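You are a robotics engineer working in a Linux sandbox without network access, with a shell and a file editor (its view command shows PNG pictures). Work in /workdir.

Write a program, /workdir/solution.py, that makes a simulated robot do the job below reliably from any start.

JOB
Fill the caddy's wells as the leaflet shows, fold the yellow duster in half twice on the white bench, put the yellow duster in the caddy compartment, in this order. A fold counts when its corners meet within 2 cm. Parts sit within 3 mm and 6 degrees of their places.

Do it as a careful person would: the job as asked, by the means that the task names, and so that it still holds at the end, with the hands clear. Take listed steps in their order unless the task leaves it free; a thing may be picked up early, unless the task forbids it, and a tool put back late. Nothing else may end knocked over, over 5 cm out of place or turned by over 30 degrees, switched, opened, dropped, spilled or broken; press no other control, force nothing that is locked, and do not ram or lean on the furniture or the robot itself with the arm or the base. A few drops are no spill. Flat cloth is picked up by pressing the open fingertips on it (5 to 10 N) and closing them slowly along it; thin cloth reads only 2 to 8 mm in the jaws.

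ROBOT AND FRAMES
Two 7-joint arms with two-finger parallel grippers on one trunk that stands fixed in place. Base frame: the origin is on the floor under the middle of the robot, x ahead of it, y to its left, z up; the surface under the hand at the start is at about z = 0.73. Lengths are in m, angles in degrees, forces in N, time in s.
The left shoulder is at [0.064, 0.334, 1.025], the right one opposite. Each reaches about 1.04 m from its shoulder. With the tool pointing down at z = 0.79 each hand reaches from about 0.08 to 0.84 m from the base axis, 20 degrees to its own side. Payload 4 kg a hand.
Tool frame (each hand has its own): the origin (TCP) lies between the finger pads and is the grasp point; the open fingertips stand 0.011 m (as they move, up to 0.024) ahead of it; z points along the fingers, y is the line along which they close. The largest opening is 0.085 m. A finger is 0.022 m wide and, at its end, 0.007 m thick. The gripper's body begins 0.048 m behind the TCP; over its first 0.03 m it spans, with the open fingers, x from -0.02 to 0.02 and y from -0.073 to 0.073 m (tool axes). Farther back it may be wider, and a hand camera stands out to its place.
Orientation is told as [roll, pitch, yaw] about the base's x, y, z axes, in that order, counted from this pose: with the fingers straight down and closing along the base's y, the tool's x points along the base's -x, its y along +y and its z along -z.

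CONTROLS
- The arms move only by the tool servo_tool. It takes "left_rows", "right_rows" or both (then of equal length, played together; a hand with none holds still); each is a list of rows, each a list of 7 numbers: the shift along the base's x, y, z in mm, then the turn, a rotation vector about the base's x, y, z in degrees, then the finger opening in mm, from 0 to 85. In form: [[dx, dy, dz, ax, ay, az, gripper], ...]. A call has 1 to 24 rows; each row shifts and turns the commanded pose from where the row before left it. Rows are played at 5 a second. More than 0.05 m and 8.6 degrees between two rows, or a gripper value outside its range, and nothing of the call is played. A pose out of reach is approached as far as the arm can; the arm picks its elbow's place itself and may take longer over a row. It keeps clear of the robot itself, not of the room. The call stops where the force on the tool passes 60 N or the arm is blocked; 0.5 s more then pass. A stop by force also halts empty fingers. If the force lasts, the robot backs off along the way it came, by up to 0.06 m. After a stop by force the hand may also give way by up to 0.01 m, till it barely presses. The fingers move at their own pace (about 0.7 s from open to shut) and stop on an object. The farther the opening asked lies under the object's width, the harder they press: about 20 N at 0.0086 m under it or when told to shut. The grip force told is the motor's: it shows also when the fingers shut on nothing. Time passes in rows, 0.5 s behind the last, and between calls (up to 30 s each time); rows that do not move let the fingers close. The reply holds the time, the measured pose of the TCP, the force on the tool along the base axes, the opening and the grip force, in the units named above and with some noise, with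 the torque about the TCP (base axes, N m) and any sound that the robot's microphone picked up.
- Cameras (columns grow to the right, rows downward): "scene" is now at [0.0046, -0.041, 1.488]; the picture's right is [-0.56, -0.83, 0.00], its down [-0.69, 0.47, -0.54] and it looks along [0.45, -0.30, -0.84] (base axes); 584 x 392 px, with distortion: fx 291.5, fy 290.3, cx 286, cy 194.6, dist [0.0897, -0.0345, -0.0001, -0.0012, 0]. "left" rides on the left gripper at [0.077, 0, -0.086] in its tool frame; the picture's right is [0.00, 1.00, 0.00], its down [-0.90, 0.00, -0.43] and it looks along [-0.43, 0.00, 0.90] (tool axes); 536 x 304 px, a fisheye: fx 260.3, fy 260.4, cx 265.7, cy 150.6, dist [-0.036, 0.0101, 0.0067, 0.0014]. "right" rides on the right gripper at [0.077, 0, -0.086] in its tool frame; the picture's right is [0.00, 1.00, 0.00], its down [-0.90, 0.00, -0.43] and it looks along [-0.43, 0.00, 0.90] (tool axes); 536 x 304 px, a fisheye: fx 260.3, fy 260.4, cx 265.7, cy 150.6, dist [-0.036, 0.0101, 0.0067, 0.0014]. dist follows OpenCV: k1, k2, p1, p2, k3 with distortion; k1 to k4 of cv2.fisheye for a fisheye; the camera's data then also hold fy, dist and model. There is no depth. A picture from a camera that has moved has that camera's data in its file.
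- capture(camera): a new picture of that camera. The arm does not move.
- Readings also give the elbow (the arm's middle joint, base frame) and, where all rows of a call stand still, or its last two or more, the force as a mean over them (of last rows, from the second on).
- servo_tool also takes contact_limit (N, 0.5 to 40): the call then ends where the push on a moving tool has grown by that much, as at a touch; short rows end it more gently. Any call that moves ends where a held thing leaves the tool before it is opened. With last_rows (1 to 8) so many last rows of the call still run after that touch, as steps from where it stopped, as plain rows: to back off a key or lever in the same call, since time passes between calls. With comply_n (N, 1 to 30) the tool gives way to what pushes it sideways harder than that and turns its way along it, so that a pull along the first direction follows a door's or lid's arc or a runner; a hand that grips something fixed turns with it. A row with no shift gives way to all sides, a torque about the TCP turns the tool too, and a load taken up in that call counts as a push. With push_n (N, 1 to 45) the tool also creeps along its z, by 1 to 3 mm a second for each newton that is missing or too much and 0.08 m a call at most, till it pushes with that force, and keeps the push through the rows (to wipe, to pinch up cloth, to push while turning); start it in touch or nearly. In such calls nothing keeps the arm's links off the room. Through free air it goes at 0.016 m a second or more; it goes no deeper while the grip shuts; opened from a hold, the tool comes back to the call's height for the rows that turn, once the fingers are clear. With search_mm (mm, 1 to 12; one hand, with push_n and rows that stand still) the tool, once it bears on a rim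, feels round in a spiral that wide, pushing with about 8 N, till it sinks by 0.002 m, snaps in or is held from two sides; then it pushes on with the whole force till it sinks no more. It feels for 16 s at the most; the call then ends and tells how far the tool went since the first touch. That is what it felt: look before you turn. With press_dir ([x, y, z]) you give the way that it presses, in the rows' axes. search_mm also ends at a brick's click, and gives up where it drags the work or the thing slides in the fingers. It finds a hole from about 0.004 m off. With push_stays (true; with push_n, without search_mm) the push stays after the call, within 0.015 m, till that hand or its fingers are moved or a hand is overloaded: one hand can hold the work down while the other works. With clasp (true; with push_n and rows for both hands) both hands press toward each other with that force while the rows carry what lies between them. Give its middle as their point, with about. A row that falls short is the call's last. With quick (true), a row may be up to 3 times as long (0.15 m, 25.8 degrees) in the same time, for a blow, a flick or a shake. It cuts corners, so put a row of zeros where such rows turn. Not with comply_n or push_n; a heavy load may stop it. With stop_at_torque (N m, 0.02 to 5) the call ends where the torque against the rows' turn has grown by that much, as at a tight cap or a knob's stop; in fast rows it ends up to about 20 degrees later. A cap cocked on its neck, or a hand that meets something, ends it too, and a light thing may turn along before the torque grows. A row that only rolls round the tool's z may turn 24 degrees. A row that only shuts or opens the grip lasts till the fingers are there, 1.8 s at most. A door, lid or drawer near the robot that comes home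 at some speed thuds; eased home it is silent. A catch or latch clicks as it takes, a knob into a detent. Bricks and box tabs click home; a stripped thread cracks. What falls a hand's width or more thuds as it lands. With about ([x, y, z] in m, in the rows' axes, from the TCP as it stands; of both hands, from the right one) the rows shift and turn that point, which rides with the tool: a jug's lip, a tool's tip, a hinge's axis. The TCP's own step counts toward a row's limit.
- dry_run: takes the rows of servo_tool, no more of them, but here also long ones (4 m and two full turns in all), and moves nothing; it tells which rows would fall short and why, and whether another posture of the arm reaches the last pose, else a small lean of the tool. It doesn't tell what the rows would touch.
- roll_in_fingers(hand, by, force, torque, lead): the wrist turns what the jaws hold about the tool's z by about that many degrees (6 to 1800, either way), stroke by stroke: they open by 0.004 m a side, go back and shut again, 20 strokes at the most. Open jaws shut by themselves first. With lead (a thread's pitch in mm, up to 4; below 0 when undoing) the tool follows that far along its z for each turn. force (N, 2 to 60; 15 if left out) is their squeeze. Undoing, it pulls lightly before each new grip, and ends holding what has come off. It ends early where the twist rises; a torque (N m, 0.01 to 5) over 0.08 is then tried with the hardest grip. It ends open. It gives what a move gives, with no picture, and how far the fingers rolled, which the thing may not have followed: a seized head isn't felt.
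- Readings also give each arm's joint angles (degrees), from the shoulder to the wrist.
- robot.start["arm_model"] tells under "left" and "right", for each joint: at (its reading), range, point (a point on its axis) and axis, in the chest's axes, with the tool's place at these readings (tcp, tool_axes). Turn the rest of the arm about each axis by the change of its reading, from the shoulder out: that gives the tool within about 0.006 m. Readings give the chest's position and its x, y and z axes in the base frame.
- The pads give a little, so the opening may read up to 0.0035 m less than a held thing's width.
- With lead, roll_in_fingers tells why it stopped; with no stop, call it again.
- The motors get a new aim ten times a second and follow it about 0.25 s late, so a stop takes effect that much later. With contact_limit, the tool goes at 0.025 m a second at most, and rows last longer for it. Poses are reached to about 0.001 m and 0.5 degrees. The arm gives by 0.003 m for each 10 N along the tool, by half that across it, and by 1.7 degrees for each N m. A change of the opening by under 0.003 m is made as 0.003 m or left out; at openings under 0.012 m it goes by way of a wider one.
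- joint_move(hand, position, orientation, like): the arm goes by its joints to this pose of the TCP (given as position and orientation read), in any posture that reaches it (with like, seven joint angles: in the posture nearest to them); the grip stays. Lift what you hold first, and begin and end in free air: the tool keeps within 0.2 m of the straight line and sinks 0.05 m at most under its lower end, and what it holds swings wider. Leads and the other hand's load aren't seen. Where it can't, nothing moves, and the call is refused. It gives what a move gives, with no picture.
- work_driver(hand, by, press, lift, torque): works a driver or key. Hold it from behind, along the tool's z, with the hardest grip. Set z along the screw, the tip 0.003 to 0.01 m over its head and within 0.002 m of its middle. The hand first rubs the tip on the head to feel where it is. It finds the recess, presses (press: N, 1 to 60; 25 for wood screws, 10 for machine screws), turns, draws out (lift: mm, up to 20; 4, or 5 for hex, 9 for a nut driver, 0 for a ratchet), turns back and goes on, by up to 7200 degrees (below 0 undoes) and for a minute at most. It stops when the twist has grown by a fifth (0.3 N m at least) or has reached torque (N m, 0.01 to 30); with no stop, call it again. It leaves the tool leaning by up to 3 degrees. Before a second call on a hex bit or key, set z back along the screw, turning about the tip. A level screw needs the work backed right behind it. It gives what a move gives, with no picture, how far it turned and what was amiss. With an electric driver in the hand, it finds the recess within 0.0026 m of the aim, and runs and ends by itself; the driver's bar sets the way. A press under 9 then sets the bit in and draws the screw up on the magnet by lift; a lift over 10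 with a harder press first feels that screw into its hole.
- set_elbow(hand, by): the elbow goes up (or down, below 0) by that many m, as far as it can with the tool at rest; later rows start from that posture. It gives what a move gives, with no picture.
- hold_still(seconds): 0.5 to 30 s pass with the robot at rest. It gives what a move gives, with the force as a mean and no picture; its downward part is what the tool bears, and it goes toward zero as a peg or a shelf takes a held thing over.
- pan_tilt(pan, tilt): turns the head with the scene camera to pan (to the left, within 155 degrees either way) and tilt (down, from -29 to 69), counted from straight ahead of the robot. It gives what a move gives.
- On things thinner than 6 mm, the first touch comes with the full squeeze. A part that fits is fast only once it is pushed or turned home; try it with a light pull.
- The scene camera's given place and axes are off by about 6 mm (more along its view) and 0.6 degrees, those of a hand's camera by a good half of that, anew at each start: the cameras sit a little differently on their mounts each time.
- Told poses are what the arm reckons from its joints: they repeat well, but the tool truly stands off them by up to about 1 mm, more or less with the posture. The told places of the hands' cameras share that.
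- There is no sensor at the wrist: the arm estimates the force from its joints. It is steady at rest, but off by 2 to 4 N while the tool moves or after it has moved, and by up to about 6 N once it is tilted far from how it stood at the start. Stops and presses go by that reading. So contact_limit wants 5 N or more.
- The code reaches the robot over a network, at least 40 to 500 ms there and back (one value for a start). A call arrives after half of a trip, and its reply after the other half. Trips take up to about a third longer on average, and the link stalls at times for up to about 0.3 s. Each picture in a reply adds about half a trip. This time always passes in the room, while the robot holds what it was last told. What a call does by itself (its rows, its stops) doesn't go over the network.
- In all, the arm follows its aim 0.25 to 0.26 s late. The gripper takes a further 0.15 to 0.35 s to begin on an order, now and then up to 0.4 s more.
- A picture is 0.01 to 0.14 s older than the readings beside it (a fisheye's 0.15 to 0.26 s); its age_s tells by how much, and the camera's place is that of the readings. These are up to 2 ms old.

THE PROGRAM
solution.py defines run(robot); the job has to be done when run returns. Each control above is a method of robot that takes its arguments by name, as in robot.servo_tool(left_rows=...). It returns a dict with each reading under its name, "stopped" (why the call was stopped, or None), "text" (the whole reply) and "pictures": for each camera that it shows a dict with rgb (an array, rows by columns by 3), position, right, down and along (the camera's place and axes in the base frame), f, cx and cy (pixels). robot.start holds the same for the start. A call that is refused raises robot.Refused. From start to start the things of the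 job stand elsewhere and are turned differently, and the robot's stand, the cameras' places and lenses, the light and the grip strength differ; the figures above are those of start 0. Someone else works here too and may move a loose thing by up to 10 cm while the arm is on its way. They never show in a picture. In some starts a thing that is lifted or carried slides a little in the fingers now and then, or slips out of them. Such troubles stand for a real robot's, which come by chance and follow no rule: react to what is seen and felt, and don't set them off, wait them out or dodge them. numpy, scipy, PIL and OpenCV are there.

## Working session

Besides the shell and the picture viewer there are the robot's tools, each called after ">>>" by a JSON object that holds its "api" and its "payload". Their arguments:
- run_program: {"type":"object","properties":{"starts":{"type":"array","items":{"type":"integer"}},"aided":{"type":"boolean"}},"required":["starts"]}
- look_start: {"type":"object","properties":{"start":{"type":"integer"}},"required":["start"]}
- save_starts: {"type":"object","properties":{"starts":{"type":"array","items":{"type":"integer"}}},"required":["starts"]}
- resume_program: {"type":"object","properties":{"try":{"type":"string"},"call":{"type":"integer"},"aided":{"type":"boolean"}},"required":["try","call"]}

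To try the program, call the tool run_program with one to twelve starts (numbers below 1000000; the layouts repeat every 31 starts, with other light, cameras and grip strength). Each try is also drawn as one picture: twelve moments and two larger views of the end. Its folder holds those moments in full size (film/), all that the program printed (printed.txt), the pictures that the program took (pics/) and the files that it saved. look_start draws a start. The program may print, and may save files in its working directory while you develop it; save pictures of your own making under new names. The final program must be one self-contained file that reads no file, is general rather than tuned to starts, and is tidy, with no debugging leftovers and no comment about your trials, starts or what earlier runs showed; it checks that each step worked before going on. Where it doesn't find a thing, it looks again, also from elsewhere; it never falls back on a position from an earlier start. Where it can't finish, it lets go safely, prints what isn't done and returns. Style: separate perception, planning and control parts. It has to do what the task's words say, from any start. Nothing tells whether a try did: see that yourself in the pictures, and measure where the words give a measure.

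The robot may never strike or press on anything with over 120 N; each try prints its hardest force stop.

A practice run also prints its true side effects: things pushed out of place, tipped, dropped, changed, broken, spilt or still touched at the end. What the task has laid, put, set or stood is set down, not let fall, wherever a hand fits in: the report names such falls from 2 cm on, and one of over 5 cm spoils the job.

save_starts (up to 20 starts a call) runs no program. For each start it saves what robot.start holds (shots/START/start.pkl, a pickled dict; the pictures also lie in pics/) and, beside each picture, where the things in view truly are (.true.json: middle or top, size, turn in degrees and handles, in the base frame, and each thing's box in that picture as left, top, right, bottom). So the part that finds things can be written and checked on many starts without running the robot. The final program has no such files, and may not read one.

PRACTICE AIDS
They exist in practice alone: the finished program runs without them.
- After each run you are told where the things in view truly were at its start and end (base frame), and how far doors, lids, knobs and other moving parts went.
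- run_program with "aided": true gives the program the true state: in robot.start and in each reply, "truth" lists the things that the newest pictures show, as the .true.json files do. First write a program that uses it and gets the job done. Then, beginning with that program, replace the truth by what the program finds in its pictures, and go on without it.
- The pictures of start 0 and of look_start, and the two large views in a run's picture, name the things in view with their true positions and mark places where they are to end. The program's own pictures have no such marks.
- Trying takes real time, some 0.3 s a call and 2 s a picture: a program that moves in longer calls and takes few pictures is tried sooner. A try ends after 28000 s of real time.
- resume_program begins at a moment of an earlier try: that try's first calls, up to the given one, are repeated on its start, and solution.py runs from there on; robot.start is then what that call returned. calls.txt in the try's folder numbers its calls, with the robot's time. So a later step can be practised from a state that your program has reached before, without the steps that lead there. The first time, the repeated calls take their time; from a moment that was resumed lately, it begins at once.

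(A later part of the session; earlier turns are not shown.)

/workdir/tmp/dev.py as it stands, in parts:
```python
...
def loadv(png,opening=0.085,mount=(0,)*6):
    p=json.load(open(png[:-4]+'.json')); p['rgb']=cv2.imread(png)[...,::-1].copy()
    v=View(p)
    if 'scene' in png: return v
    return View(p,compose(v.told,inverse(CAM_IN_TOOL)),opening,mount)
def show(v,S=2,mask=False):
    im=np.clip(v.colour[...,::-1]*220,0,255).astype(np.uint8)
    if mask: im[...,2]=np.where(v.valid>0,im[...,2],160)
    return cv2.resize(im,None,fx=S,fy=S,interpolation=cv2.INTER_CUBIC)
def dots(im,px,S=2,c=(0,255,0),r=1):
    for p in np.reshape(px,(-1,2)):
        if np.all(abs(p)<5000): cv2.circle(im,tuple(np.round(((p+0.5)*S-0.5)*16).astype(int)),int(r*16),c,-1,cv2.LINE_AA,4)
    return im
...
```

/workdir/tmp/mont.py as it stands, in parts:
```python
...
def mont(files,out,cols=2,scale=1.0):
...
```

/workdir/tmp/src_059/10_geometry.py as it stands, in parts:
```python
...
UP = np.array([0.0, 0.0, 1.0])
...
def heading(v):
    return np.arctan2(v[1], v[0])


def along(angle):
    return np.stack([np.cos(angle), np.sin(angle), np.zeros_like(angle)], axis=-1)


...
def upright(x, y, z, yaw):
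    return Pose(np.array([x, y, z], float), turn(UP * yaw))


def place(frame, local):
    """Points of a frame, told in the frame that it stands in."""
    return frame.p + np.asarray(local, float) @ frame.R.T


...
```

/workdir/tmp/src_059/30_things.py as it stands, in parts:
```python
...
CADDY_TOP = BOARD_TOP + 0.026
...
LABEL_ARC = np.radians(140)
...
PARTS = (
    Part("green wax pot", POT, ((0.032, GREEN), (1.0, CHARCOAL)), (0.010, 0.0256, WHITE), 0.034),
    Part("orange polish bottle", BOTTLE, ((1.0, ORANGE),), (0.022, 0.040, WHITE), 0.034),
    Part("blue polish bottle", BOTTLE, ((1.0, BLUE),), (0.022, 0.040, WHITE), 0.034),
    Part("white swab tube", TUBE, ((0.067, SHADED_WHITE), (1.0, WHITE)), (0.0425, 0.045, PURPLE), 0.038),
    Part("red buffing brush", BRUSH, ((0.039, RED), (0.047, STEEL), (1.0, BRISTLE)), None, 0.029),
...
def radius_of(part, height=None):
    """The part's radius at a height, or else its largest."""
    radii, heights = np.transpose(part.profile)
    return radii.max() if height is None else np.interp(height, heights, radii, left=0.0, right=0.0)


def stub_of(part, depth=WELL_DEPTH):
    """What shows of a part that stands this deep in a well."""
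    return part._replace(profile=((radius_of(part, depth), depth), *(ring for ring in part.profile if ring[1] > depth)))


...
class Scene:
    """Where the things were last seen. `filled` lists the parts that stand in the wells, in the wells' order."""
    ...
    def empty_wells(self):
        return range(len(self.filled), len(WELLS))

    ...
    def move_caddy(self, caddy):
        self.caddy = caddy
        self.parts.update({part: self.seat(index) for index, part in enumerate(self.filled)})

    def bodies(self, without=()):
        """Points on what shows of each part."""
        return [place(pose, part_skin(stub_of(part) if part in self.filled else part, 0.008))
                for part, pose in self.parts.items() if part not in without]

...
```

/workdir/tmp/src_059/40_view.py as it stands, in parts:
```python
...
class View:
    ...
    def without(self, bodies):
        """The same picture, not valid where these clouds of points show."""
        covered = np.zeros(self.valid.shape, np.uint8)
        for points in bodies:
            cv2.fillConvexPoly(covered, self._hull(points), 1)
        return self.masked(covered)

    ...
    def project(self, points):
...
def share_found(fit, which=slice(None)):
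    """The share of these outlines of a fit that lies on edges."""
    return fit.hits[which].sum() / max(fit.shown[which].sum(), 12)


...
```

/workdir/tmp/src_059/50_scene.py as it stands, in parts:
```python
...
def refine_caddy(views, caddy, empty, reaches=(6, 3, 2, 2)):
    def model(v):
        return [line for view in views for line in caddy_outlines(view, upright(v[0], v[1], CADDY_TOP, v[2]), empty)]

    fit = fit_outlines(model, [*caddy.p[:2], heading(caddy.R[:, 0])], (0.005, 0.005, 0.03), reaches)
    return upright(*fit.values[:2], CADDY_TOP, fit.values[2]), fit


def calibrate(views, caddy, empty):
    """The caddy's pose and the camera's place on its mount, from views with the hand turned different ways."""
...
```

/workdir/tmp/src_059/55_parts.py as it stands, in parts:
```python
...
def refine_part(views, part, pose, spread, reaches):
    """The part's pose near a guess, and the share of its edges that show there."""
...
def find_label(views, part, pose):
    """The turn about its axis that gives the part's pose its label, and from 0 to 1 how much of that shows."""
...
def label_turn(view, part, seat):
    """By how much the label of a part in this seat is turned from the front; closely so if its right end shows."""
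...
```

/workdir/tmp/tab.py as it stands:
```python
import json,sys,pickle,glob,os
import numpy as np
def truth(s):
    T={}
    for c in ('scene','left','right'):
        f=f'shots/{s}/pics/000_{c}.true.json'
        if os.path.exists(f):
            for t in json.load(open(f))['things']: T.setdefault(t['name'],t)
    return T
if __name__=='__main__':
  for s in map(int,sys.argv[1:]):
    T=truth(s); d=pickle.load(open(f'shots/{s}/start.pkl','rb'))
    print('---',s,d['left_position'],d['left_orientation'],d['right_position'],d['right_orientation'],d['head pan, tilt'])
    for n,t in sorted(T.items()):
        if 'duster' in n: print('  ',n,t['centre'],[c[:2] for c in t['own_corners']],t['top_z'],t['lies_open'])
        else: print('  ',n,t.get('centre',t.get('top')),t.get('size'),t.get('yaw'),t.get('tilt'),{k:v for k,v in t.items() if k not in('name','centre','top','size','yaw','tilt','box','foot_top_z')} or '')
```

View /workdir/runs/059_start775/film.png

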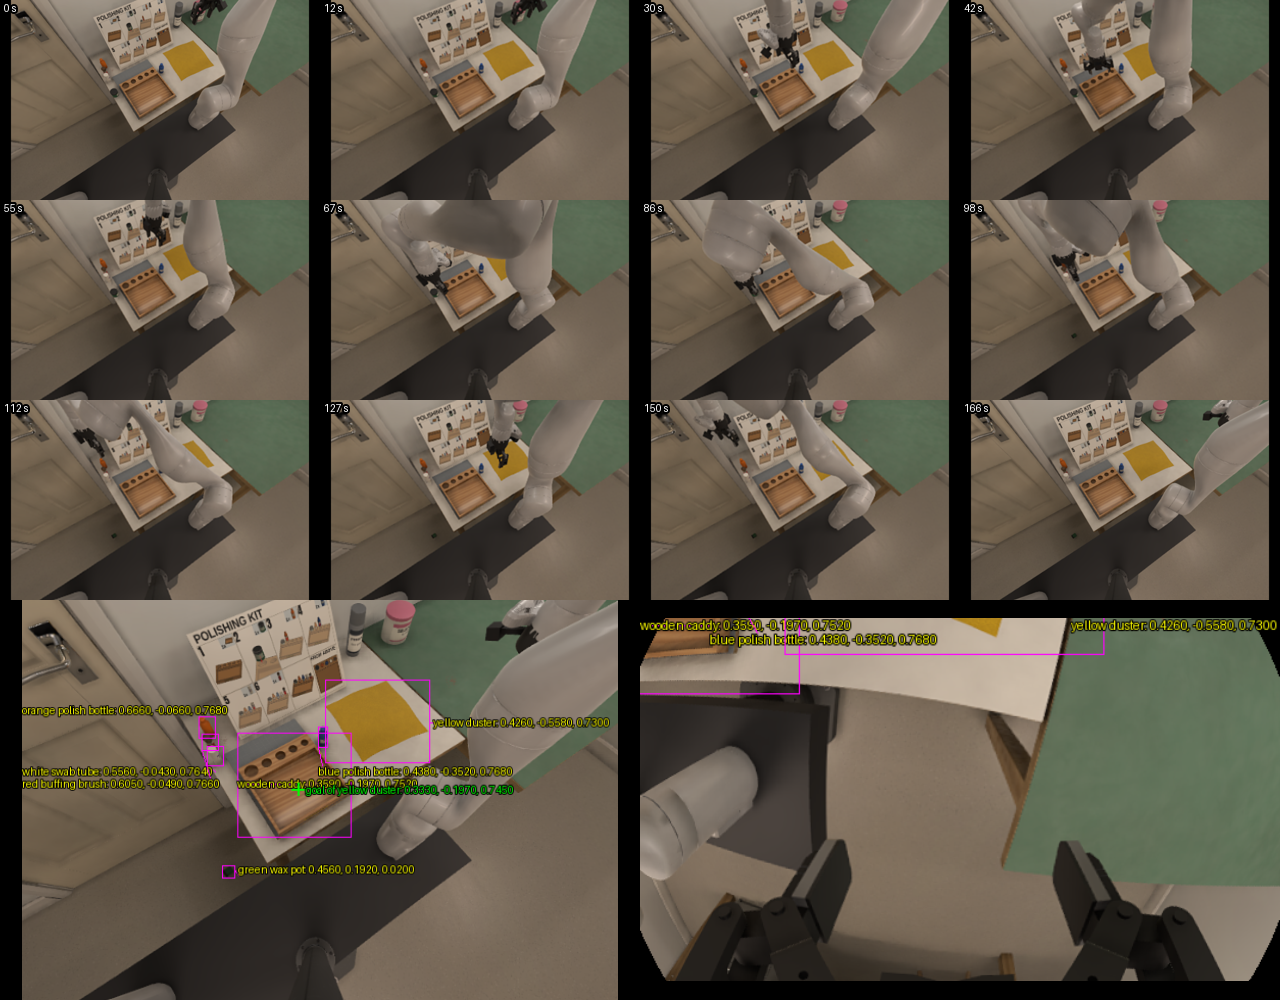

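View /workdir/runs/059_start801/film.png

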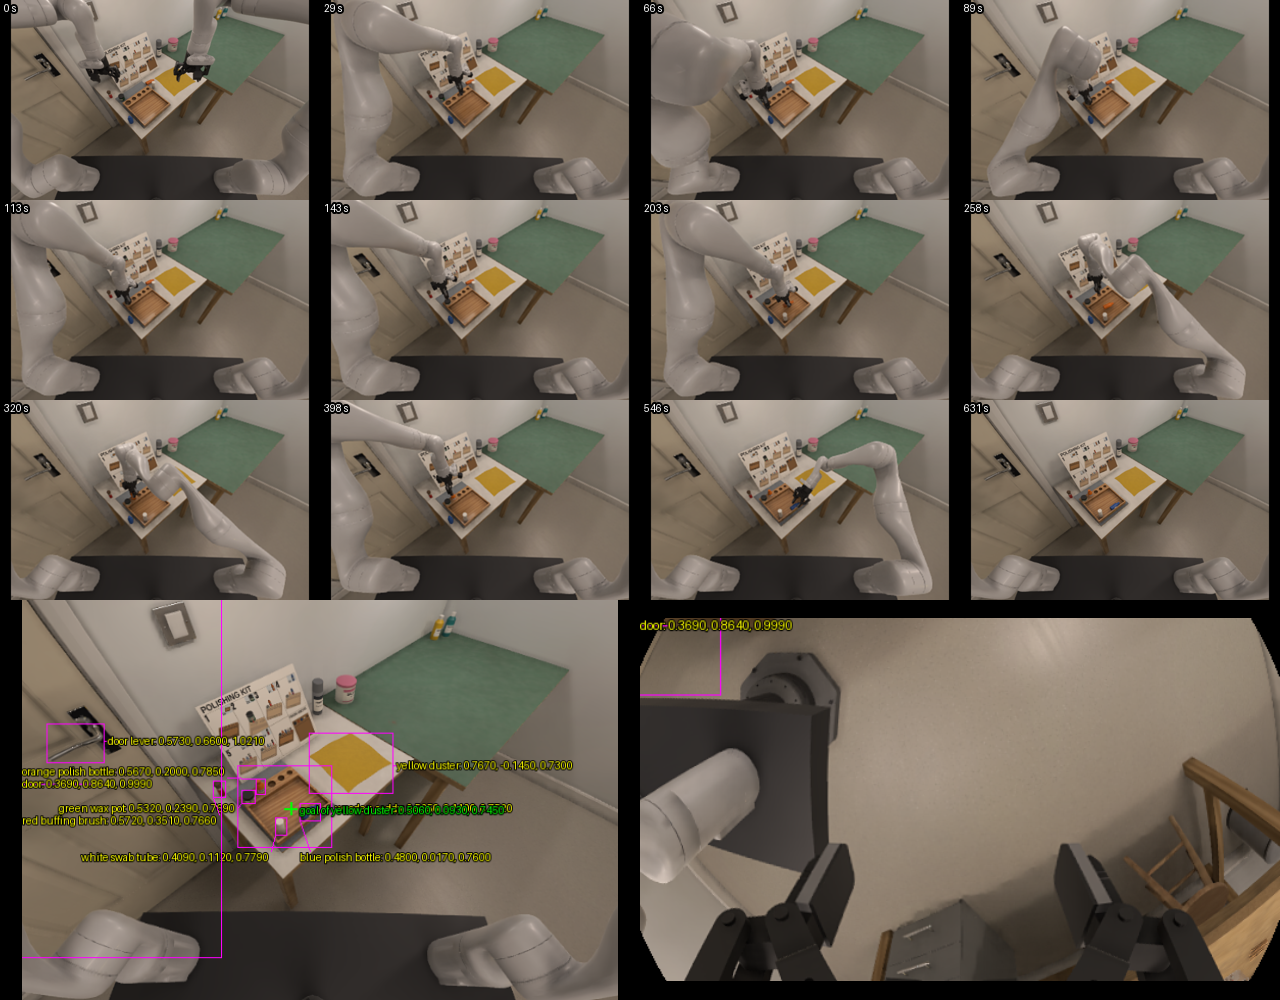

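```bash
cd /workdir && cat src/72_grasp.py
```

```text
# --------------------------------------------------------------------------------------
# Planning: taking a part and setting it down
# --------------------------------------------------------------------------------------

FINGER_PLAY = 0.006
RELEASE_PLAY = 0.004
BARE_FOOT = 0.0245
HEADINGS = np.radians(np.arange(0, 360, 10))
MARGIN_COSTS = ((0.010, 0.0), (0.007, 0.6), (0.004, 2.5), (0.002, 8.0))
TIGHT = 3.0
EMPTY_ROLL_COST, LADEN_ROLL_COST = 0.1, 0.17
GRIP_PLACES = ((0.0, 0.0), (8.0, -0.14), (8.0, 0.14), (8.0, -0.25))
Transfer = namedtuple("Transfer", "cost part to_well hand pick put")


class Hands(namedtuple("Hands", "rolls efforts")):
    """By hand: how its wrist is rolled, and what it costs to bring it to the work."""

    def cost(self, hand, pose):
        return self.efforts[hand] + EMPTY_ROLL_COST * abs(wrist_roll(hand, pose) - self.rolls[hand])


def by_ends(hold):
    return abs(hold.R[1, 2]) > 0.7


def span_of(part, hold):
    """How wide a held part is between the pads."""
    return height_of(part) if by_ends(hold) else 2 * radius_of(part)


def opening_for(span, play):
    return round(min(span + 2 * play, WIDE_OPEN), 4)


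def reach_down(span, R):
    """How far the fingertips reach under the TCP when they hold something this wide."""
    return fingertip(span - 0.004) * abs(R[2, 2]) + FINGER_HALF_WIDTH * abs(R[2, 0]) + span / 2 * abs(R[2, 1])


def over_ground(scene, point, R, span):
    """The tool aimed at a point of a lying part, as deep as the ground allows."""
    height = max(scene.ground(point) + 0.0025, point[2] - 0.02) + reach_down(span, R)
    return Pose(point + R[:, 2] * (height - point[2]) / R[2, 2], R)


def picks(scene, part, pose, higher=0.0):
    """Tool poses that hold the part as it stands or lies, in groups that hold it the same way.

    `higher` moves the grip from its usual place toward the part's top.
    """
    span = 2 * radius_of(part)
    if is_lying(pose):
        waist = place(pose, UP * (part.waist + higher))
        for sign, tilt in itertools.product((1, -1), range(-60, 61, 10)):
            yield [over_ground(scene, waist, tool_frame(sign * pose.R[:, 2], tilt), span)]
        return
    standing = pose if pose.R[2, 2] > 0 else flipped(part, pose)
    for tilt in (0, 6, -6, 12, -12, 20, -20, 30, -30, 45, -45):
        middle = UP * (BARE_FOOT + higher + reach_down(span, tool_frame(along(0.0), tilt)))
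        tools = [compose(standing, Pose(middle, tool_frame(along(angle), tilt))) for angle in HEADINGS]
        yield [tool for tool in tools if abs(tool.R[2, 1]) < 0.2]


def end_picks(scene, part, pose):
    """Tool poses that hold a lying part by its two ends, for where it lies too close along something."""
    axis = pose.R[:, 2]
    if abs(axis[2]) < 0.4:
        for y, tilt, aside in itertools.product((axis, -axis), np.radians(range(-45, 46, 15)), (0.0, 0.004, -0.004)):
            x = turn(axis * tilt) @ unit(np.cross(UP, y))
            R = np.column_stack([x, y, np.cross(x, y)])
            yield [over_ground(scene, middle_of(part, pose) + aside * x, R, height_of(part))]


def hold_of(tool, pose):
    """The part's pose in the tool frame once the pads have centred it."""
    hold = compose(inverse(tool), pose)
    if by_ends(hold):
        return hold
    axis = unit(hold.R[:, 2] * [1, 0, 1])
    return Pose(hold.p * [1, 0, 1], np.column_stack([np.cross([0, 1, 0], axis), [0, 1, 0], axis]))


def hold_tilt(hold):
    """By how many degrees the tool is tilted when the held part is upright."""
    return 90.0 if by_ends(hold) else np.degrees(np.arctan2(hold.R[0, 2], -hold.R[2, 2]))


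def tool_for(hold, pose, angle):
    """The tool pose that stands a held part on this pose, with the camera toward `angle`."""
    return compose(Pose(pose.p, turn(UP * (angle + np.pi))), inverse(hold))


class Clearance:
    """What it costs to come down on a pose with the fingers round a part."""

    def __init__(self, scene, part):
        self.scene, self.part = scene, part
        self.terrains = [(Terrain(scene, margin, 0.001, part), cost) for margin, cost in MARGIN_COSTS]

    def cost(self, hand, pose, hold, play):
        if not (can_take(hand, pose) and in_reach(hand, moved(pose, UP * 0.05))):
            return np.inf
        skin = hand_skin(opening_for(span_of(self.part, hold), play))
        cramped = 120 * max(CLEAR_OF_CHEST - place(pose, -UP * WRIST_BACK)[0], 0.0)
        return cramped + next((cost for terrain, cost in self.terrains if terrain.lift(pose, skin) <= 0), np.inf)


def into_well(clearance):
    """Ends of a transfer with the part in the next well, best where the neighbours don't hide the well."""
    scene = clearance.scene
    filled_side = scene.caddy.R[:, 1] * bool(scene.filled)

    def puts(hold):
        if abs(hold_tilt(hold)) < 21:
            for angle in HEADINGS:
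                yield (1.5 * max(along(angle) @ filled_side, 0) + 0.06 * max(hold_tilt(hold), 0),
                       tool_for(hold, scene.next_seat(), angle))

    return puts


def into_compartment(clearance):
    """Ends of a transfer with the part on a free spot of the compartment.

    It is stood upright if the hold allows that, else laid so that it can be stood up next. The middle is
    kept for parts that lie.
    """
    scene, part = clearance.scene, clearance.part
    others = [pose.p for other, pose in scene.parts.items() if other is not part and other not in scene.filled]
    spots = [(-0.025, 0.0), (-0.025, 0.04), (-0.025, -0.04)] if is_lying(scene.parts[part]) else [
        (-0.083, 0.083), (-0.083, -0.083), (-0.083, 0.0), (-0.02, 0.083), (-0.02, -0.083)]
    spots = [level(place(scene.caddy, [*spot, 0.0]), CADDY_FLOOR) for spot in spots]
    spots = [spot for spot in spots if all(length(spot - other) > 0.07 for other in others)][:3]

    @functools.lru_cache(maxsize=None)
    def standing_up(spot, degrees):
        laid = lying_pose(part, spots[spot], np.radians(degrees), CADDY_FLOOR)
        holds = [(pick, hold_of(pick, laid)) for pick, in picks(scene, part, laid)]
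        return min([6.0] + [clearance.cost(hand, pick, hold, FINGER_PLAY) for pick, hold in holds
                            if abs(hold_tilt(hold)) < 51 for hand in HANDS])

    def puts(hold):
        tilt = hold_tilt(hold)
        for (number, spot), angle in itertools.product(enumerate(spots), HEADINGS[::2]):
            if abs(tilt) < 61:
                yield 4.0 + 0.0008 * tilt ** 2, tool_for(hold, upright(*spot, 0.0), angle)
            elif abs(abs(tilt) - 90) < 46:
                R = tool_frame(along(angle), tilt - np.sign(tilt) * 90)
                yield (11.0 + standing_up(number, round(np.degrees(heading(R @ hold.R[:, 2])))),
                       Pose(spot + UP * radius_of(part) - R @ middle_of(part, hold), R))

    return puts


def best_put(clearance, target, hand, hold, starts):
    """Of starts, each a cost and a tool pose, and a target's ends for a held part, the best two with their cost."""
    ends = [(extra + clearance.cost(hand, tool, hold, RELEASE_PLAY), tool) for extra, tool in target(hold)]
    if not ends:
        return np.inf, None, None
    (before, rolls), (after, end_rolls) = (np.transpose([(cost, wrist_roll(hand, tool)) for cost, tool in options])
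                                           for options in (starts, ends))
    costs = before[:, None] + after + LADEN_ROLL_COST * abs(rolls[:, None] - end_rolls)
    start, end = np.unravel_index(np.argmin(costs), costs.shape)
    return costs[start, end], starts[start][1], ends[end][1]


def transfers(clearance, groups, to_well, hands):
    """Ways to move a part into the next well, or else the compartment, one for each hand and group of picks."""
    part, found = clearance.part, []
    target = into_well(clearance) if to_well else into_compartment(clearance)
    for group, hand in itertools.product(groups, HANDS):
        hold = hold_of(group[0], clearance.scene.parts[part])
        starts = [(clearance.cost(hand, tool, hold, FINGER_PLAY) + hands.cost(hand, tool) + 0.04 * lean_of(tool), tool) for tool in group]
        if any(np.isfinite(cost) for cost, _ in starts):
            cost, pick, put = best_put(clearance, target, hand, hold, starts)
            found.append(Transfer(cost, part, to_well, hand, pick, put))
    return [transfer for transfer in found if np.isfinite(transfer.cost)]


def twists(scene, part, by, hands):
    """Ways to turn a part in its well by an angle, or by as much of it as its neighbours and the wrist allow."""
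    clearance, seat, step, found = Clearance(scene, part), scene.parts[part], HEADINGS[1], []
    shoulder = max(height for radius, height in part.profile if radius == radius_of(part))
    for group, hand in itertools.product(picks(scene, part, seat, shoulder - 0.014 - BARE_FOOT), HANDS):
        hold = hold_of(group[0], seat)
        costs = np.array([clearance.cost(hand, tool, hold, FINGER_PLAY) for tool in group])
        for first, pick in enumerate(group):
            worst = np.maximum.accumulate(costs[(first + np.arange(int(abs(by) / step) + 2) * int(np.sign(by))) % len(group)])
            steps = np.sum(worst < TIGHT) - 1
            if steps > 0 and lean_of(pick) < 21:
                angle = np.clip(by, -steps * step, steps * step)
                cost = worst[steps] + 3.0 * (angle != by) + 3.0 * abs(by - angle) + 0.2 * lean_of(pick) + hands.cost(hand, pick)
                found.append(Transfer(cost, part, True, hand, pick, Pose(pick.p, turn(UP * angle) @ pick.R)))
    return sorted(found, key=lambda transfer: transfer.cost)


def dearer(options, extra):
    return [transfer._replace(cost=transfer.cost + extra) for transfer in options if np.isfinite(extra)]


def cheapest(options):
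    return min((transfer.cost for transfer in options), default=np.inf)


def own_transfers(scene, part, hands):
    """Ways to take a part to the next well or by way of the compartment, with unusual grips only where it needs them."""
    clearance, pose, seat = Clearance(scene, part), scene.parts[part], scene.next_seat()
    later = min(best_put(clearance, into_well(clearance), hand, hold_of(group[0], seat), [(0.0, tool) for tool in group])[0]
                for group in picks(scene, part, seat) for hand in HANDS)
    grips = [(extra, picks(scene, part, pose, share * height_of(part))) for extra, share in GRIP_PLACES]
    for extra, groups in grips + [(8.0, end_picks(scene, part, pose))]:
        groups = list(groups)
        options = transfers(clearance, groups, True, hands) + dearer(transfers(clearance, groups, False, hands), later)
        if options:
            return dearer(options, extra)
    return []


def next_transfers(scene, part, hands):
    """The best next moves toward putting a part in its well: its own, or first taking away a neighbour of it or of the well."""
    options, ends = own_transfers(scene, part, hands), np.array([scene.parts[part].p, scene.next_seat().p])
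    for other, pose in scene.parts.items():
        if cheapest(options) > TIGHT and other not in (part, *scene.filled) and length(ends - pose.p).min() < 0.15:
            cleared = copy.copy(scene)
            cleared.parts = {**scene.parts, other: moved(pose, -UP)}
            options += dearer(transfers(Clearance(scene, other), picks(scene, other, pose), False, hands),
                              min(cheapest(own_transfers(cleared, part, hands)), 40.0 + length(ends - pose.p).min()))
    return sorted(options, key=lambda transfer: transfer.cost)
```

```bash
cd /workdir && cat src/30_things.py | head -90; ls runs/059_start801/pics/*.png | xargs -n1 basename | tr '\n' ' '; echo; ls runs/059_start799/pics/*.png | xargs -n1 basename | tr '\n' ' '; cat tmp/mont.py
```

```text
# --------------------------------------------------------------------------------------
# The things of the job. Each has a frame with x toward its back, y to its left and z up.
# Colours are told as shares of the bench's white.
# --------------------------------------------------------------------------------------

BENCH_TOP = 0.73
BENCH_DEPTH, BENCH_WIDTH = 0.60, 0.73
BOARD_TOP = BENCH_TOP + 0.009
BOARD = ((-0.165, 0.165), (-0.13, 0.13))

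CADDY_TOP = BOARD_TOP + 0.026
CADDY_FLOOR = CADDY_TOP - 0.020
CADDY_SIDE = 0.24
CADDY_TOP_FACE = ((-0.12, 0.12), (-0.12, 0.12))
COMPARTMENT = ((-0.1121, 0.0606), (-0.1123, 0.1123))
Well = namedtuple("Well", "centre radius")
WELLS = [Well(np.array([0.0921, y, 0.0]), radius) for y, radius in
         ((0.090, 0.0208), (0.038, 0.0158), (-0.010, 0.0158), (-0.054, 0.0138), (-0.096, 0.0118))]
WELL_DEPTH = 0.018
WOOD = (0.80, 0.62, 0.44)

LEAFLET_WIDTH, LEAFLET_HEIGHT, LEAFLET_LEAN = 0.42, 0.30, np.radians(28)
PLAN_SIDE, PLAN_CENTRE = 0.093, (-0.152, 0.067)
PLAN_BROWN = (0.60, 0.44, 0.29)

DUSTER_SIDE = 0.25
YELLOW = (0.88, 0.72, 0.23)

WHITE, CHARCOAL, STEEL, PURPLE = (0.9, 0.9, 0.9), (0.24, 0.24, 0.25), (0.62, 0.62, 0.6), (0.5, 0.33, 0.52)
ORANGE, BLUE, GREEN = (0.86, 0.45, 0.15), (0.22, 0.35, 0.62), (0.15, 0.29, 0.2)
RED, BRISTLE, SHADED_WHITE = (0.5, 0.15, 0.15), (0.4, 0.32, 0.26), (0.7, 0.68, 0.65)

# A part is round. Its frame stands on the middle of its foot, with the label toward -x.
# profile: (radius, height) from the foot up; bands: (up to this height, colour); label: (from, to, colour);
# waist: the height at which it is best taken when it lies.
Part = namedtuple("Part", "name profile bands label waist")
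LABEL_ARC = np.radians(140)
BOTTLE = ((0.0137, 0.0), (0.015, 0.001), (0.015, 0.0526), (0.0137, 0.0558), (0.0086, 0.0621), (0.0084, 0.0753))
POT = ((0.0185, 0.0), (0.02, 0.001), (0.02, 0.0314), (0.0207, 0.0317), (0.0207, 0.0416), (0.0191, 0.0436))
TUBE = ((0.013, 0.0), (0.0133, 0.068))
BRUSH = ((0.0105, 0.0), (0.011, 0.040), (0.0102, 0.047), (0.0136, 0.0643), (0.011, 0.0692))
PARTS = (
    Part("green wax pot", POT, ((0.032, GREEN), (1.0, CHARCOAL)), (0.010, 0.0256, WHITE), 0.034),
    Part("orange polish bottle", BOTTLE, ((1.0, ORANGE),), (0.022, 0.040, WHITE), 0.034),
    Part("blue polish bottle", BOTTLE, ((1.0, BLUE),), (0.022, 0.040, WHITE), 0.034),
    Part("white swab tube", TUBE, ((0.067, SHADED_WHITE), (1.0, WHITE)), (0.0425, 0.045, PURPLE), 0.038),
    Part("red buffing brush", BRUSH, ((0.039, RED), (0.047, STEEL), (1.0, BRISTLE)), None, 0.029),
)


def height_of(part):
    return part.profile[-1][1]


def radius_of(part, height=None):
    """The part's radius at a height, or else its largest."""
    radii, heights = np.transpose(part.profile)
    return radii.max() if height is None else np.interp(height, heights, radii, left=0.0, right=0.0)


def stub_of(part, depth=WELL_DEPTH):
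    """What shows of a part that stands this deep in a well."""
    return part._replace(profile=((radius_of(part, depth), depth), *(ring for ring in part.profile if ring[1] > depth)))


def middle_of(part, pose):
    return place(pose, UP * height_of(part) / 2)


def is_white(part):
    return part.bands[-1][1] == WHITE


def colour_of(part, height):
    return next(colour for top, colour in part.bands if height <= top)


@functools.lru_cache(maxsize=None)
def part_skin(part, spacing=0.0025):
    heights = np.linspace(part.profile[0][1], height_of(part), int(height_of(part) / spacing) + 1)
    rings = [(z, radius_of(part, z)) for z in heights]
    rings += [(z, r) for z in heights[[0, -1]] for r in np.arange(0, radius_of(part, z), spacing)]
    return np.concatenate([circle(UP * z, r, int(2 * np.pi * r / spacing) + 1)[0] for z, r in rings])


class Scene:
    """Where the things were last seen. `filled` lists the parts that stand in the wells, in the wells' order."""

    def __init__(self, bench, caddy, leaflet):
        self.bench, self.caddy, self.leaflet = bench, caddy, leaflet
000_left.png 000_right.png 000_scene.png 016_left.png 020_left.png 024_left.png 027_left.png 032_left.png 037_left.png 041_left.png 046_left.png 050_left.png 055_left.png 063_left.png 074_left.png 084_left.png 092_left.png 097_left.png 113_left.png 117_left.png 131_left.png 138_left.png 148_left.png 156_left.png 160_left.png 167_left.png 176_left.png 184_left.png 188_left.png 197_right.png 201_right.png 204_right.png 207_right.png 215_right.png 225_right.png 233_right.png 237_right.png 245_right.png 253_right.png 262_right.png 266_right.png 277_left.png 289_left.png 294_left.png 307_left.png 311_left.png 324_left.png 331_left.png 345_left.png 348_left.png 351_left.png 355_left.png 359_left.png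 362_left.png 368_left.png 378_left.png 381_left.png 393_right.png 401_right.png 404_right.png 410_right.png 419_right.png 422_right.png 428_right.png 437_right.png 440_right.png 446_right.png 454_right.png 457_right.png 464_right.png 472_right.png 475_right.png 
000_left.png 000_right.png 000_scene.png 017_left.png 021_left.png 025_left.png 029_left.png 035_left.png 040_left.png 044_left.png 049_left.png 054_left.png 059_left.png 068_left.png 081_left.png 091_left.png 098_left.png 103_left.png 118_left.png 122_left.png 136_left.png 143_left.png 153_left.png 162_left.png 166_left.png 171_left.png 184_left.png 189_left.png 202_left.png 209_left.png 218_left.png 226_left.png 231_left.png 235_left.png 249_left.png 254_left.png 268_left.png 274_left.png 283_left.png 291_left.png 296_left.png 300_left.png 313_left.png 317_left.png 331_left.png 335_left.png 349_left.png 353_left.png 367_left.png 371_left.png 384_left.png 388_left.png 404_left.png 412_left.png 421_left.png 429_right.png 433_right.png 436_right.png 439_right.png 443_right.png 447_right.png 452_right.png 464_right.png 468_right.png 476_left.png 477_right.png 490_left.png 491_right.png 512_right.png 516_right.png 522_right.png 533_right.png 537_right.png 545_right.png 557_right.png 566_right.png 570_right.png 583_right.png 588_right.png 602_right.png 612_right.png 615_right.png 618_right.png import sys,cv2,numpy as np
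def mont(files,out,cols=2,scale=1.0):
    ims=[cv2.imread(f) if isinstance(f,str) else f for f in files]
    ims=[cv2.resize(i,None,fx=scale,fy=scale,interpolation=cv2.INTER_CUBIC) for i in ims]
    h=max(i.shape[0] for i in ims);w=max(i.shape[1] for i in ims)
    rows=(len(ims)+cols-1)//cols
    M=np.zeros((rows*h,cols*w,3),np.uint8)
    for k,i in enumerate(ims):
        r,c=divmod(k,cols);M[r*h:r*h+i.shape[0],c*w:c*w+i.shape[1]]=i
    cv2.imwrite(out,M)
if __name__=='__main__':
    mont(sys.argv[4:],sys.argv[1],int(sys.argv[2]),float(sys.argv[3]))
```

```bash
cd /workdir && sed -n 1,58p src/70_route.py; grep -n "def label_turn" -B3 -A45 src/55_parts.py; grep -n "def settled" -A30 src/55_parts.py
```

```text
# --------------------------------------------------------------------------------------
# Planning: free space and routes
# --------------------------------------------------------------------------------------

ROW_SHIFT, LADEN_SHIFT, ROW_TURN = 0.04, 0.022, np.radians(8)
TRAVEL_MARGIN, SLIDE_ROOM = 0.012, 0.014
# How far from the wall behind the bench the hand is planned to work, and how near it may pass.
WALL_ROOM, WALL_PASS = 0.03, 0.024
EDGE_ROOM = 0.07
PARKED = np.radians(70)
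Crossing = namedtuple("Crossing", "cost poses lifts")


class Terrain:
    """How high everything on and around the bench stands, with a margin beside and over each thing."""

    def __init__(self, scene, margin, headroom, without=None, wall=WALL_ROOM, by_leaflet=None):
        self.grid = Grid(scene.bench, (-0.5, 0.35), (-0.5, 0.5), 0.002)
        self.margin = margin
        self.height = scene.ground(self.grid.points, margin) + headroom
        x, y, _ = np.moveaxis(local_to(scene.leaflet, self.grid.points), -1, 0)
        slope = BENCH_TOP + (x + margin + 0.004) / np.tan(LEAFLET_LEAN)
        self._raise(y < LEAFLET_WIDTH / 2 + (by_leaflet or 2 * margin + 0.004), np.minimum(slope, BENCH_TOP + LEAFLET_HEIGHT))
        self._raise(self.grid.local[..., 0] > BENCH_DEPTH / 2 - wall, 3.0)
        for part, pose in scene.parts.items():
            if part is not without:
                self._add_part(part, pose)
        if scene.missing():
            self._raise(True, CADDY_FLOOR + max(map(height_of, PARTS)) + headroom)

    def _raise(self, where, height):
        self.height = np.maximum(self.height, np.where(where, height, 0.0))

    def _add_part(self, part, pose):
        points = place(pose, part_skin(part, 0.0015))
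        tops = np.zeros(self.grid.shape, np.float32)
        np.maximum.at(tops, self.grid.cells(points), points[:, 2] + self.margin)
        size = 2 * max(round(self.margin / self.grid.cell), 1) + 1
        self._raise(True, cv2.dilate(tops, cv2.getStructuringElement(cv2.MORPH_ELLIPSE, (size, size))))

    def lift(self, pose, skin):
        """How far these points of a tool at this pose must rise to be clear; below 0 if they are."""
        points = place(pose, skin)
        return float(np.max(self.height[self.grid.cells(points)] - points[:, 2]))


def turning(hand, start, goal, joint):
    """The tool's axes from share 0 to share 1 of a move, the way round that spares the last joint."""
    (swing, twist), (end_swing, _) = swing_and_twist(start.R), swing_and_twist(goal.R)
    roll = joint + wrap(wrist_roll(hand, start) - joint)
    bearing = wrap(heading(shoulder_to_wrist(hand, goal)) - heading(shoulder_to_wrist(hand, start)))
    by = wrist_roll(hand, goal) - roll + bearing
    if abs(wrap(by)) < 0.4:
        by = wrap(by)
    return (lambda share: turn(swing + (end_swing - swing) * share) @ tool_frame(along(twist + by * share)),
            np.hypot(length(end_swing - swing), by))


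105-    return wrap(angles[np.argmax(scores)] - np.pi), min(shown / 12, 1.0)
106-
107-
108:def label_turn(view, part, seat):
109-    """By how much the label of a part in this seat is turned from the front; closely so if its right end shows."""
110-    low, high, colour = part.label
111-    pose, _ = refine_part([view], stub_of(part), seat, (0.001, 0.001, 0.0004, 0.004, 0.004, 1e-4), (4, 3, 2, 2))
112-    end = radius_of(part, high) * along(np.pi + LABEL_ARC / 2)
113-    edge = segment(end + UP * (max(low, WELL_DEPTH) + 0.001), end + UP * (high - 0.001), 6)
114-
115-    def model(v):
116-        return [placed_outline(view, Pose(pose.p, pose.R @ turn(UP * v[0])), edge, np.subtract(colour_of(part, high), colour))]
117-
118-    return fit_outlines(model, [find_label([view], stub_of(part), pose)[0]], [0.12], (7, 4, 2)).values[0]
119-
120-
121-def is_lying(pose):
122-    return abs(pose.R[2, 2]) < 0.7
123-
124-
125-def flipped(part, pose):
126-    """The pose with the part's two ends changed over."""
127-    return Pose(place(pose, UP * height_of(part)), pose.R * [1.0, -1.0, -1.0])
128-
129-
130-def lying_pose(part, middle, yaw, support):
131-    R = turn(UP * yaw) @ turn([0.0, np.pi / 2, 0.0])
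132-    return Pose(level(middle, support + radius_of(part)) - R[:, 2] * height_of(part) / 2, R)
133-
134-
135-def peaks(score, count, apart):
136-    """The cells of the highest peaks of a map."""
137-    rows, columns = np.nonzero(score == ndimage.maximum_filter(score, apart))
138-    order = np.argsort(-score[rows, columns])[:count]
139-    return list(zip(rows[order], columns[order]))
140-
141-
142-def weakest_side(grid, layer, sides, yaw=0.0):
143-    """For an outline set on each cell in turn, the step down across it, mostly by its weakest side."""
144-    steps = [grid.match(layer, *contrast_marks(side, 0.004), yaw) for side in sides]
145-    return np.min(steps, axis=0) + 0.3 * np.mean(steps, axis=0)
146-
147-
148-def sides_lying(part):
149-    """The outline from above of a part that lies along x: its foot, one flank, its top and the other flank."""
150-    heights = np.linspace(0.002, height_of(part) - 0.001, 12)
151-    flank = np.column_stack([heights - height_of(part) / 2, radius_of(part, heights), 0 * heights])
152-    other, forward = flank * [1, -1, 1], np.tile([1.0, 0.0, 0.0], (12, 1))
153-    return [segment(flank[0], other[0], 8), (other, forward), segment(other[-1], flank[-1], 8), (flank, -forward)]
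231:def settled(scene, part, pose):
232-    """A part seen nearly upright and nearly on the ground stands on it. The more slender, the better its lean shows."""
233-    ground = float(scene.ground(pose.p, radius_of(part, 0.0) * 0.5))
234-    if pose.R[2, 2] > np.cos(0.3 * radius_of(part) / height_of(part)) and abs(pose.p[2] - ground) < 0.004:
235-        return upright(*middle_of(part, pose)[:2], ground, 0.0)
236-    return pose
237-
238-
239-def overlaps(scene, part, pose):
240-    """Whether the part would reach well into another one."""
241-    points = place(pose, part_skin(part, 0.008))
242-    return any(np.any(length(inside[:, :2]) < radius_of(other, inside[:, 2]) - 0.005)
243-               for other, its_pose in scene.parts.items() if other is not part for inside in [local_to(its_pose, points)])
244-
245-
246-def leaning_guesses(views, part, near):
247-    """The poses with the middle near a point, leaning any way, at which the part is best covered with its own colours."""
248-    cell, half, play = 0.003, 22, 8
249-    spots = near + cell * lattice(*[np.arange(-half, half + 1)] * 3)
250-    volumes = {}
251-    for _, colour in part.bands:
252-        values, shown = np.array([view.sample(likeness(view.colour, colour, 0.5) ** 0.5, spots) for view in views]).swapaxes(0, 1)
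253-        volume = np.sum(values * shown, axis=0) / np.maximum(shown.sum(axis=0), 2)
254-        volumes[colour] = np.lib.stride_tricks.sliding_window_view(volume, (2 * play + 1,) * 3)
255-    found = []
256-    for lean in np.radians(np.arange(0, 181, 12)):
257-        for R in turn(lean * circle(np.zeros(3), 1.0, int(30 * np.sin(lean)) + 1)[0]):
258-            total = 0.0
259-            for z in plain_heights(part):
260-                ring = circle(UP * (z - height_of(part) / 2), 0.85 * radius_of(part, z), 6)[0] @ R.T
261-                total += volumes[colour_of(part, z)][tuple(np.round(ring / cell).astype(int).T + half - play)].sum(axis=0)
```

```bash
cd /workdir && P=runs/059_start801/pics; python3 tmp/mont.py tmp/m1.png 3 0.8 $P/324_left.png $P/331_left.png $P/345_left.png $P/368_left.png $P/378_left.png $P/393_right.png $P/401_right.png $P/410_right.png $P/428_right.png; P=runs/059_start799/pics; python3 tmp/mont.py tmp/m2.png 3 0.8 $P/296_left.png $P/300_left.png $P/313_left.png $P/317_left.png $P/331_left.png $P/335_left.png $P/349_left.png $P/353_left.png $P/367_left.png $P/371_left.png $P/384_left.png $P/388_left.png; sed -n 85,106p src/55_parts.py; sed -n 90,130p src/30_things.py; cat tmp/dev.py | sed -n 8,30p
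```

```text
def find_label(views, part, pose):
    """The turn about its axis that gives the part's pose its label, and from 0 to 1 how much of that shows."""
    low, high, colour = part.label
    angles = np.radians(np.arange(0, 360, 2))
    heights = np.linspace(max(low, part.profile[0][1] + 0.002), high, 5) + np.linspace(-0.001, 0.001, 5)
    normals = np.tile(along(angles), (len(heights), 1))
    points = normals * radius_of(part, high) + UP * np.repeat(heights, len(angles))[:, None]
    body, step = tint(colour_of(part, high)), tint(colour) - tint(colour_of(part, high))
    step[0] *= colour == WHITE
    votes = np.zeros(len(angles))
    for view in views:
        colours, facing = surface_colours(view, part, pose, points, normals)
        shares = np.clip((tint(colours) - body) @ step / (step @ step), 0, 1).reshape(len(heights), -1)
        facing = facing.reshape(len(heights), -1)
        votes += np.clip(np.max(shares * (facing > 0), axis=0) * 4 - 1.6, -1, 1) * facing.mean(axis=0)
    apart = abs(wrap(angles[:, None] - angles))
    covered = apart < LABEL_ARC / 2
    scores = (covered + 0.02 * np.cos(apart)) @ votes
    shown = covered[np.argmax(scores)] @ np.maximum(votes, 0)
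    return wrap(angles[np.argmax(scores)] - np.pi), min(shown / 12, 1.0)

        self.bench, self.caddy, self.leaflet = bench, caddy, leaflet
        self.board = None
        self.parts, self.filled = {}, []

    def missing(self):
        return [part for part in PARTS if part not in self.parts]

    def empty_wells(self):
        return range(len(self.filled), len(WELLS))

    def seat(self, index):
        """The pose of a part that stands in this well."""
        return Pose(level(place(self.caddy, WELLS[index].centre), CADDY_TOP - WELL_DEPTH), self.caddy.R)

    def next_seat(self):
        return self.seat(len(self.filled))

    def move_caddy(self, caddy):
        self.caddy = caddy
        self.parts.update({part: self.seat(index) for index, part in enumerate(self.filled)})

    def bodies(self, without=()):
        """Points on what shows of each part."""
        return [place(pose, part_skin(stub_of(part) if part in self.filled else part, 0.008))
                for part, pose in self.parts.items() if part not in without]

    def ground(self, points, margin=0.0):
        """The height of the bench, the board or the caddy at these points, or within a margin of them."""
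        height = np.where(True if self.board is None else within(self.board, BOARD, points, margin), BOARD_TOP, BENCH_TOP)
        height = np.where(within(self.caddy, CADDY_TOP_FACE, points, margin), CADDY_TOP, height)
        return np.where(within(self.caddy, COMPARTMENT, points, -margin), CADDY_FLOOR, height)
def loadv(png,opening=0.085,mount=(0,)*6):
    p=json.load(open(png[:-4]+'.json')); p['rgb']=cv2.imread(png)[...,::-1].copy()
    v=View(p)
    if 'scene' in png: return v
    return View(p,compose(v.told,inverse(CAM_IN_TOOL)),opening,mount)
def show(v,S=2,mask=False):
    im=np.clip(v.colour[...,::-1]*220,0,255).astype(np.uint8)
    if mask: im[...,2]=np.where(v.valid>0,im[...,2],160)
    return cv2.resize(im,None,fx=S,fy=S,interpolation=cv2.INTER_CUBIC)
def dots(im,px,S=2,c=(0,255,0),r=1):
    for p in np.reshape(px,(-1,2)):
        if np.all(abs(p)<5000): cv2.circle(im,tuple(np.round(((p+0.5)*S-0.5)*16).astype(int)),int(r*16),c,-1,cv2.LINE_AA,4)
    return im
def start_views(s):
    d=pickle.load(open(f'/workdir/shots/{s}/start.pkl','rb')); V={'scene':View(d['pictures']['scene'])}
    for h in HANDS:
        V[h]=View(d['pictures'][h],Pose(np.array(d[h+'_position']),Rotation.from_euler('xyz',d[h+'_orientation'],degrees=True).as_matrix()@np.diag([-1.,1,-1])),0.085)
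    return V
def tframe(t,z=None):
    p=t.get('centre',t.get('top')); return upright(p[0],p[1],p[2] if z is None else z,np.radians(t['yaw']+90))
def pview(f,mount=None):
    d=pickle.load(open(f,'rb')); m=mount if mount is not None else d['mount']
    v=View(d['pic']) if d['tool'] is None else View(d['pic'],Pose(*d['tool']),d['opening'],m)
```

View /workdir/tmp/m1.png

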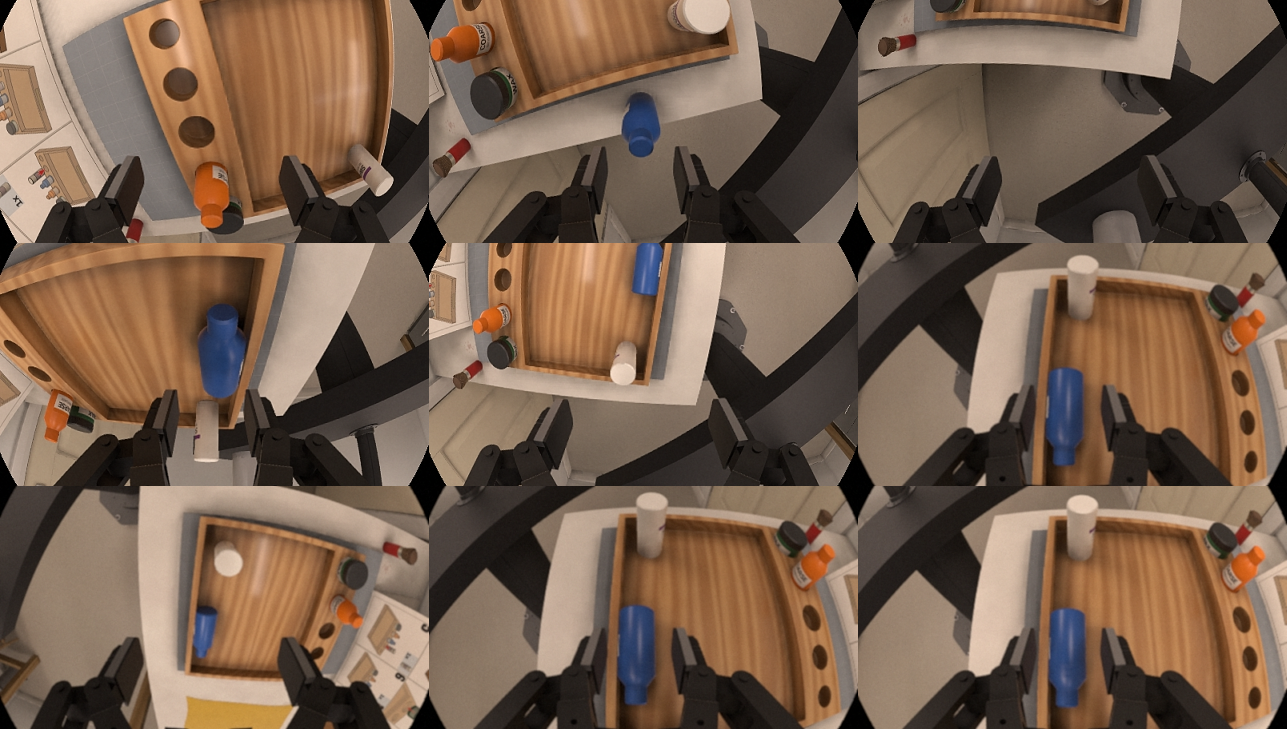

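View /workdir/tmp/m2.png

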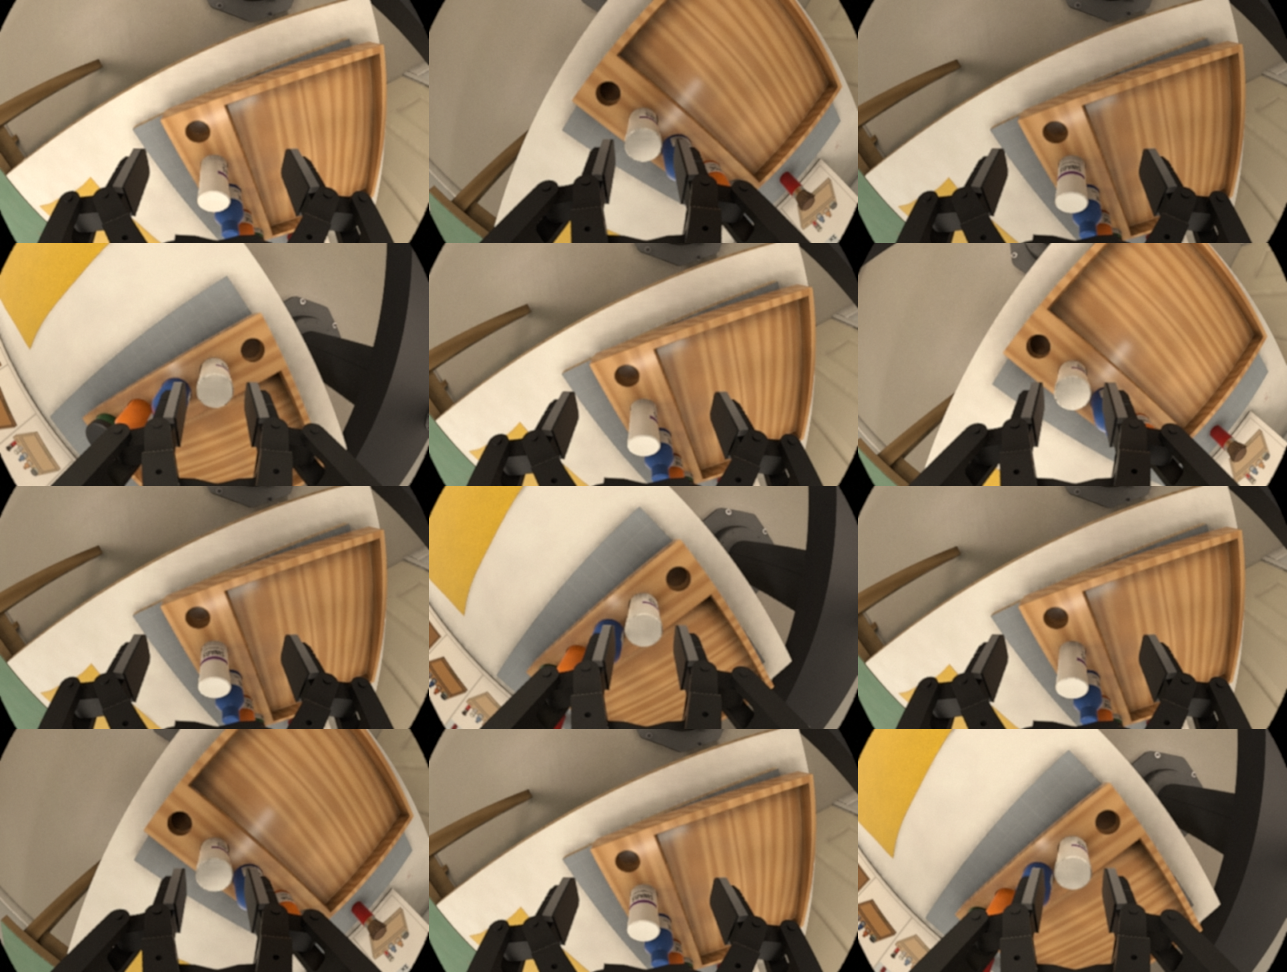

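```bash
cd /workdir && cat > tmp/q1.py <<'EOF'
from dev import *
import dev
dev.log=lambda *a:None
P='runs/059_start799/pics/'
caddy=upright(0.407,0.102,CADDY_TOP,np.radians(-139+90))
V=[loadv(P+'%03d_left.png'%k) for k in (17,21,25,29)]
c,fit=calibrate(V,caddy,range(5)); m=fit.values[4:]; print(share_found(fit),c.p,np.degrees(heading(c.R[:,0])),m)
sc=Scene(upright(0.653,0.049,.73,np.radians(45)),c,None); sc.filled=list(PARTS[:4]); sc.move_caddy(c)
part=PARTS[3]; ims=[]
for k in (296,313,331,349,367,384):
    v=loadv(P+'%03d_left.png'%k,0.085,m)
    c2,f=refine_caddy([v.without(sc.bodies())],c,sc.empty_wells()); sc.move_caddy(c2)
    seat=sc.seat(3)
    pose,_=refine_part([v],stub_of(part),seat,(0.001,0.001,0.0004,0.004,0.004,1e-4),(4,3,2,2))
    a=find_label([v],stub_of(part),pose)
    e=label_turn(v,part,seat)
    print(k,round(share_found(f),2),(pose.p-seat.p)*1000,np.degrees(a[0]),a[1],np.degrees(e))
    im=show(v,6); r=radius_of(part,0.044)
    dots(im,v.project(place(pose,r*along(np.pi+e+np.linspace(-.5,.5,9)*LABEL_ARC)+UP*0.044))[0] if isinstance(v.project(pose.p),tuple) else v.project(place(pose,r*along(np.pi+e+np.linspace(-.5,.5,9)*LABEL_ARC)+UP*0.044)),6,r=2)
    ims.append(im[170*6:280*6,225*6:315*6])
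mont(ims,'tmp/m2.png',3,0.75)
EOF
PYTHONPATH=tmp:$PYTHONPATH python3 tmp/q1.py
```

```text
0.9915469146238377 [0.4059 0.1022 0.765 ] -48.6154566838927 [-0.0013  0.0028 -0.0043 -0.0021 -0.0039 -0.0008]
296 0.97 [ 0.2398 -0.3189  0.0145] -96.0 0.0 -93.88872560632011
313 0.94 [ 0.2575 -0.3176  0.0449] 102.00000000000001 0.9696011139712372 102.00000000000001
331 0.95 [ 0.2772 -0.2466  0.1046] -102.0 0.0 -100.95195694875903
349 0.96 [ 0.2638 -0.1067  0.0678] 94.0 1.0 94.0
367 0.95 [ 0.5986 -0.33    0.0454] -98.0 0.0 -95.82025343553642
384 0.97 [ 0.2735 -0.4522  0.0418] 98.00000000000001 1.0 98.00000000000001
```

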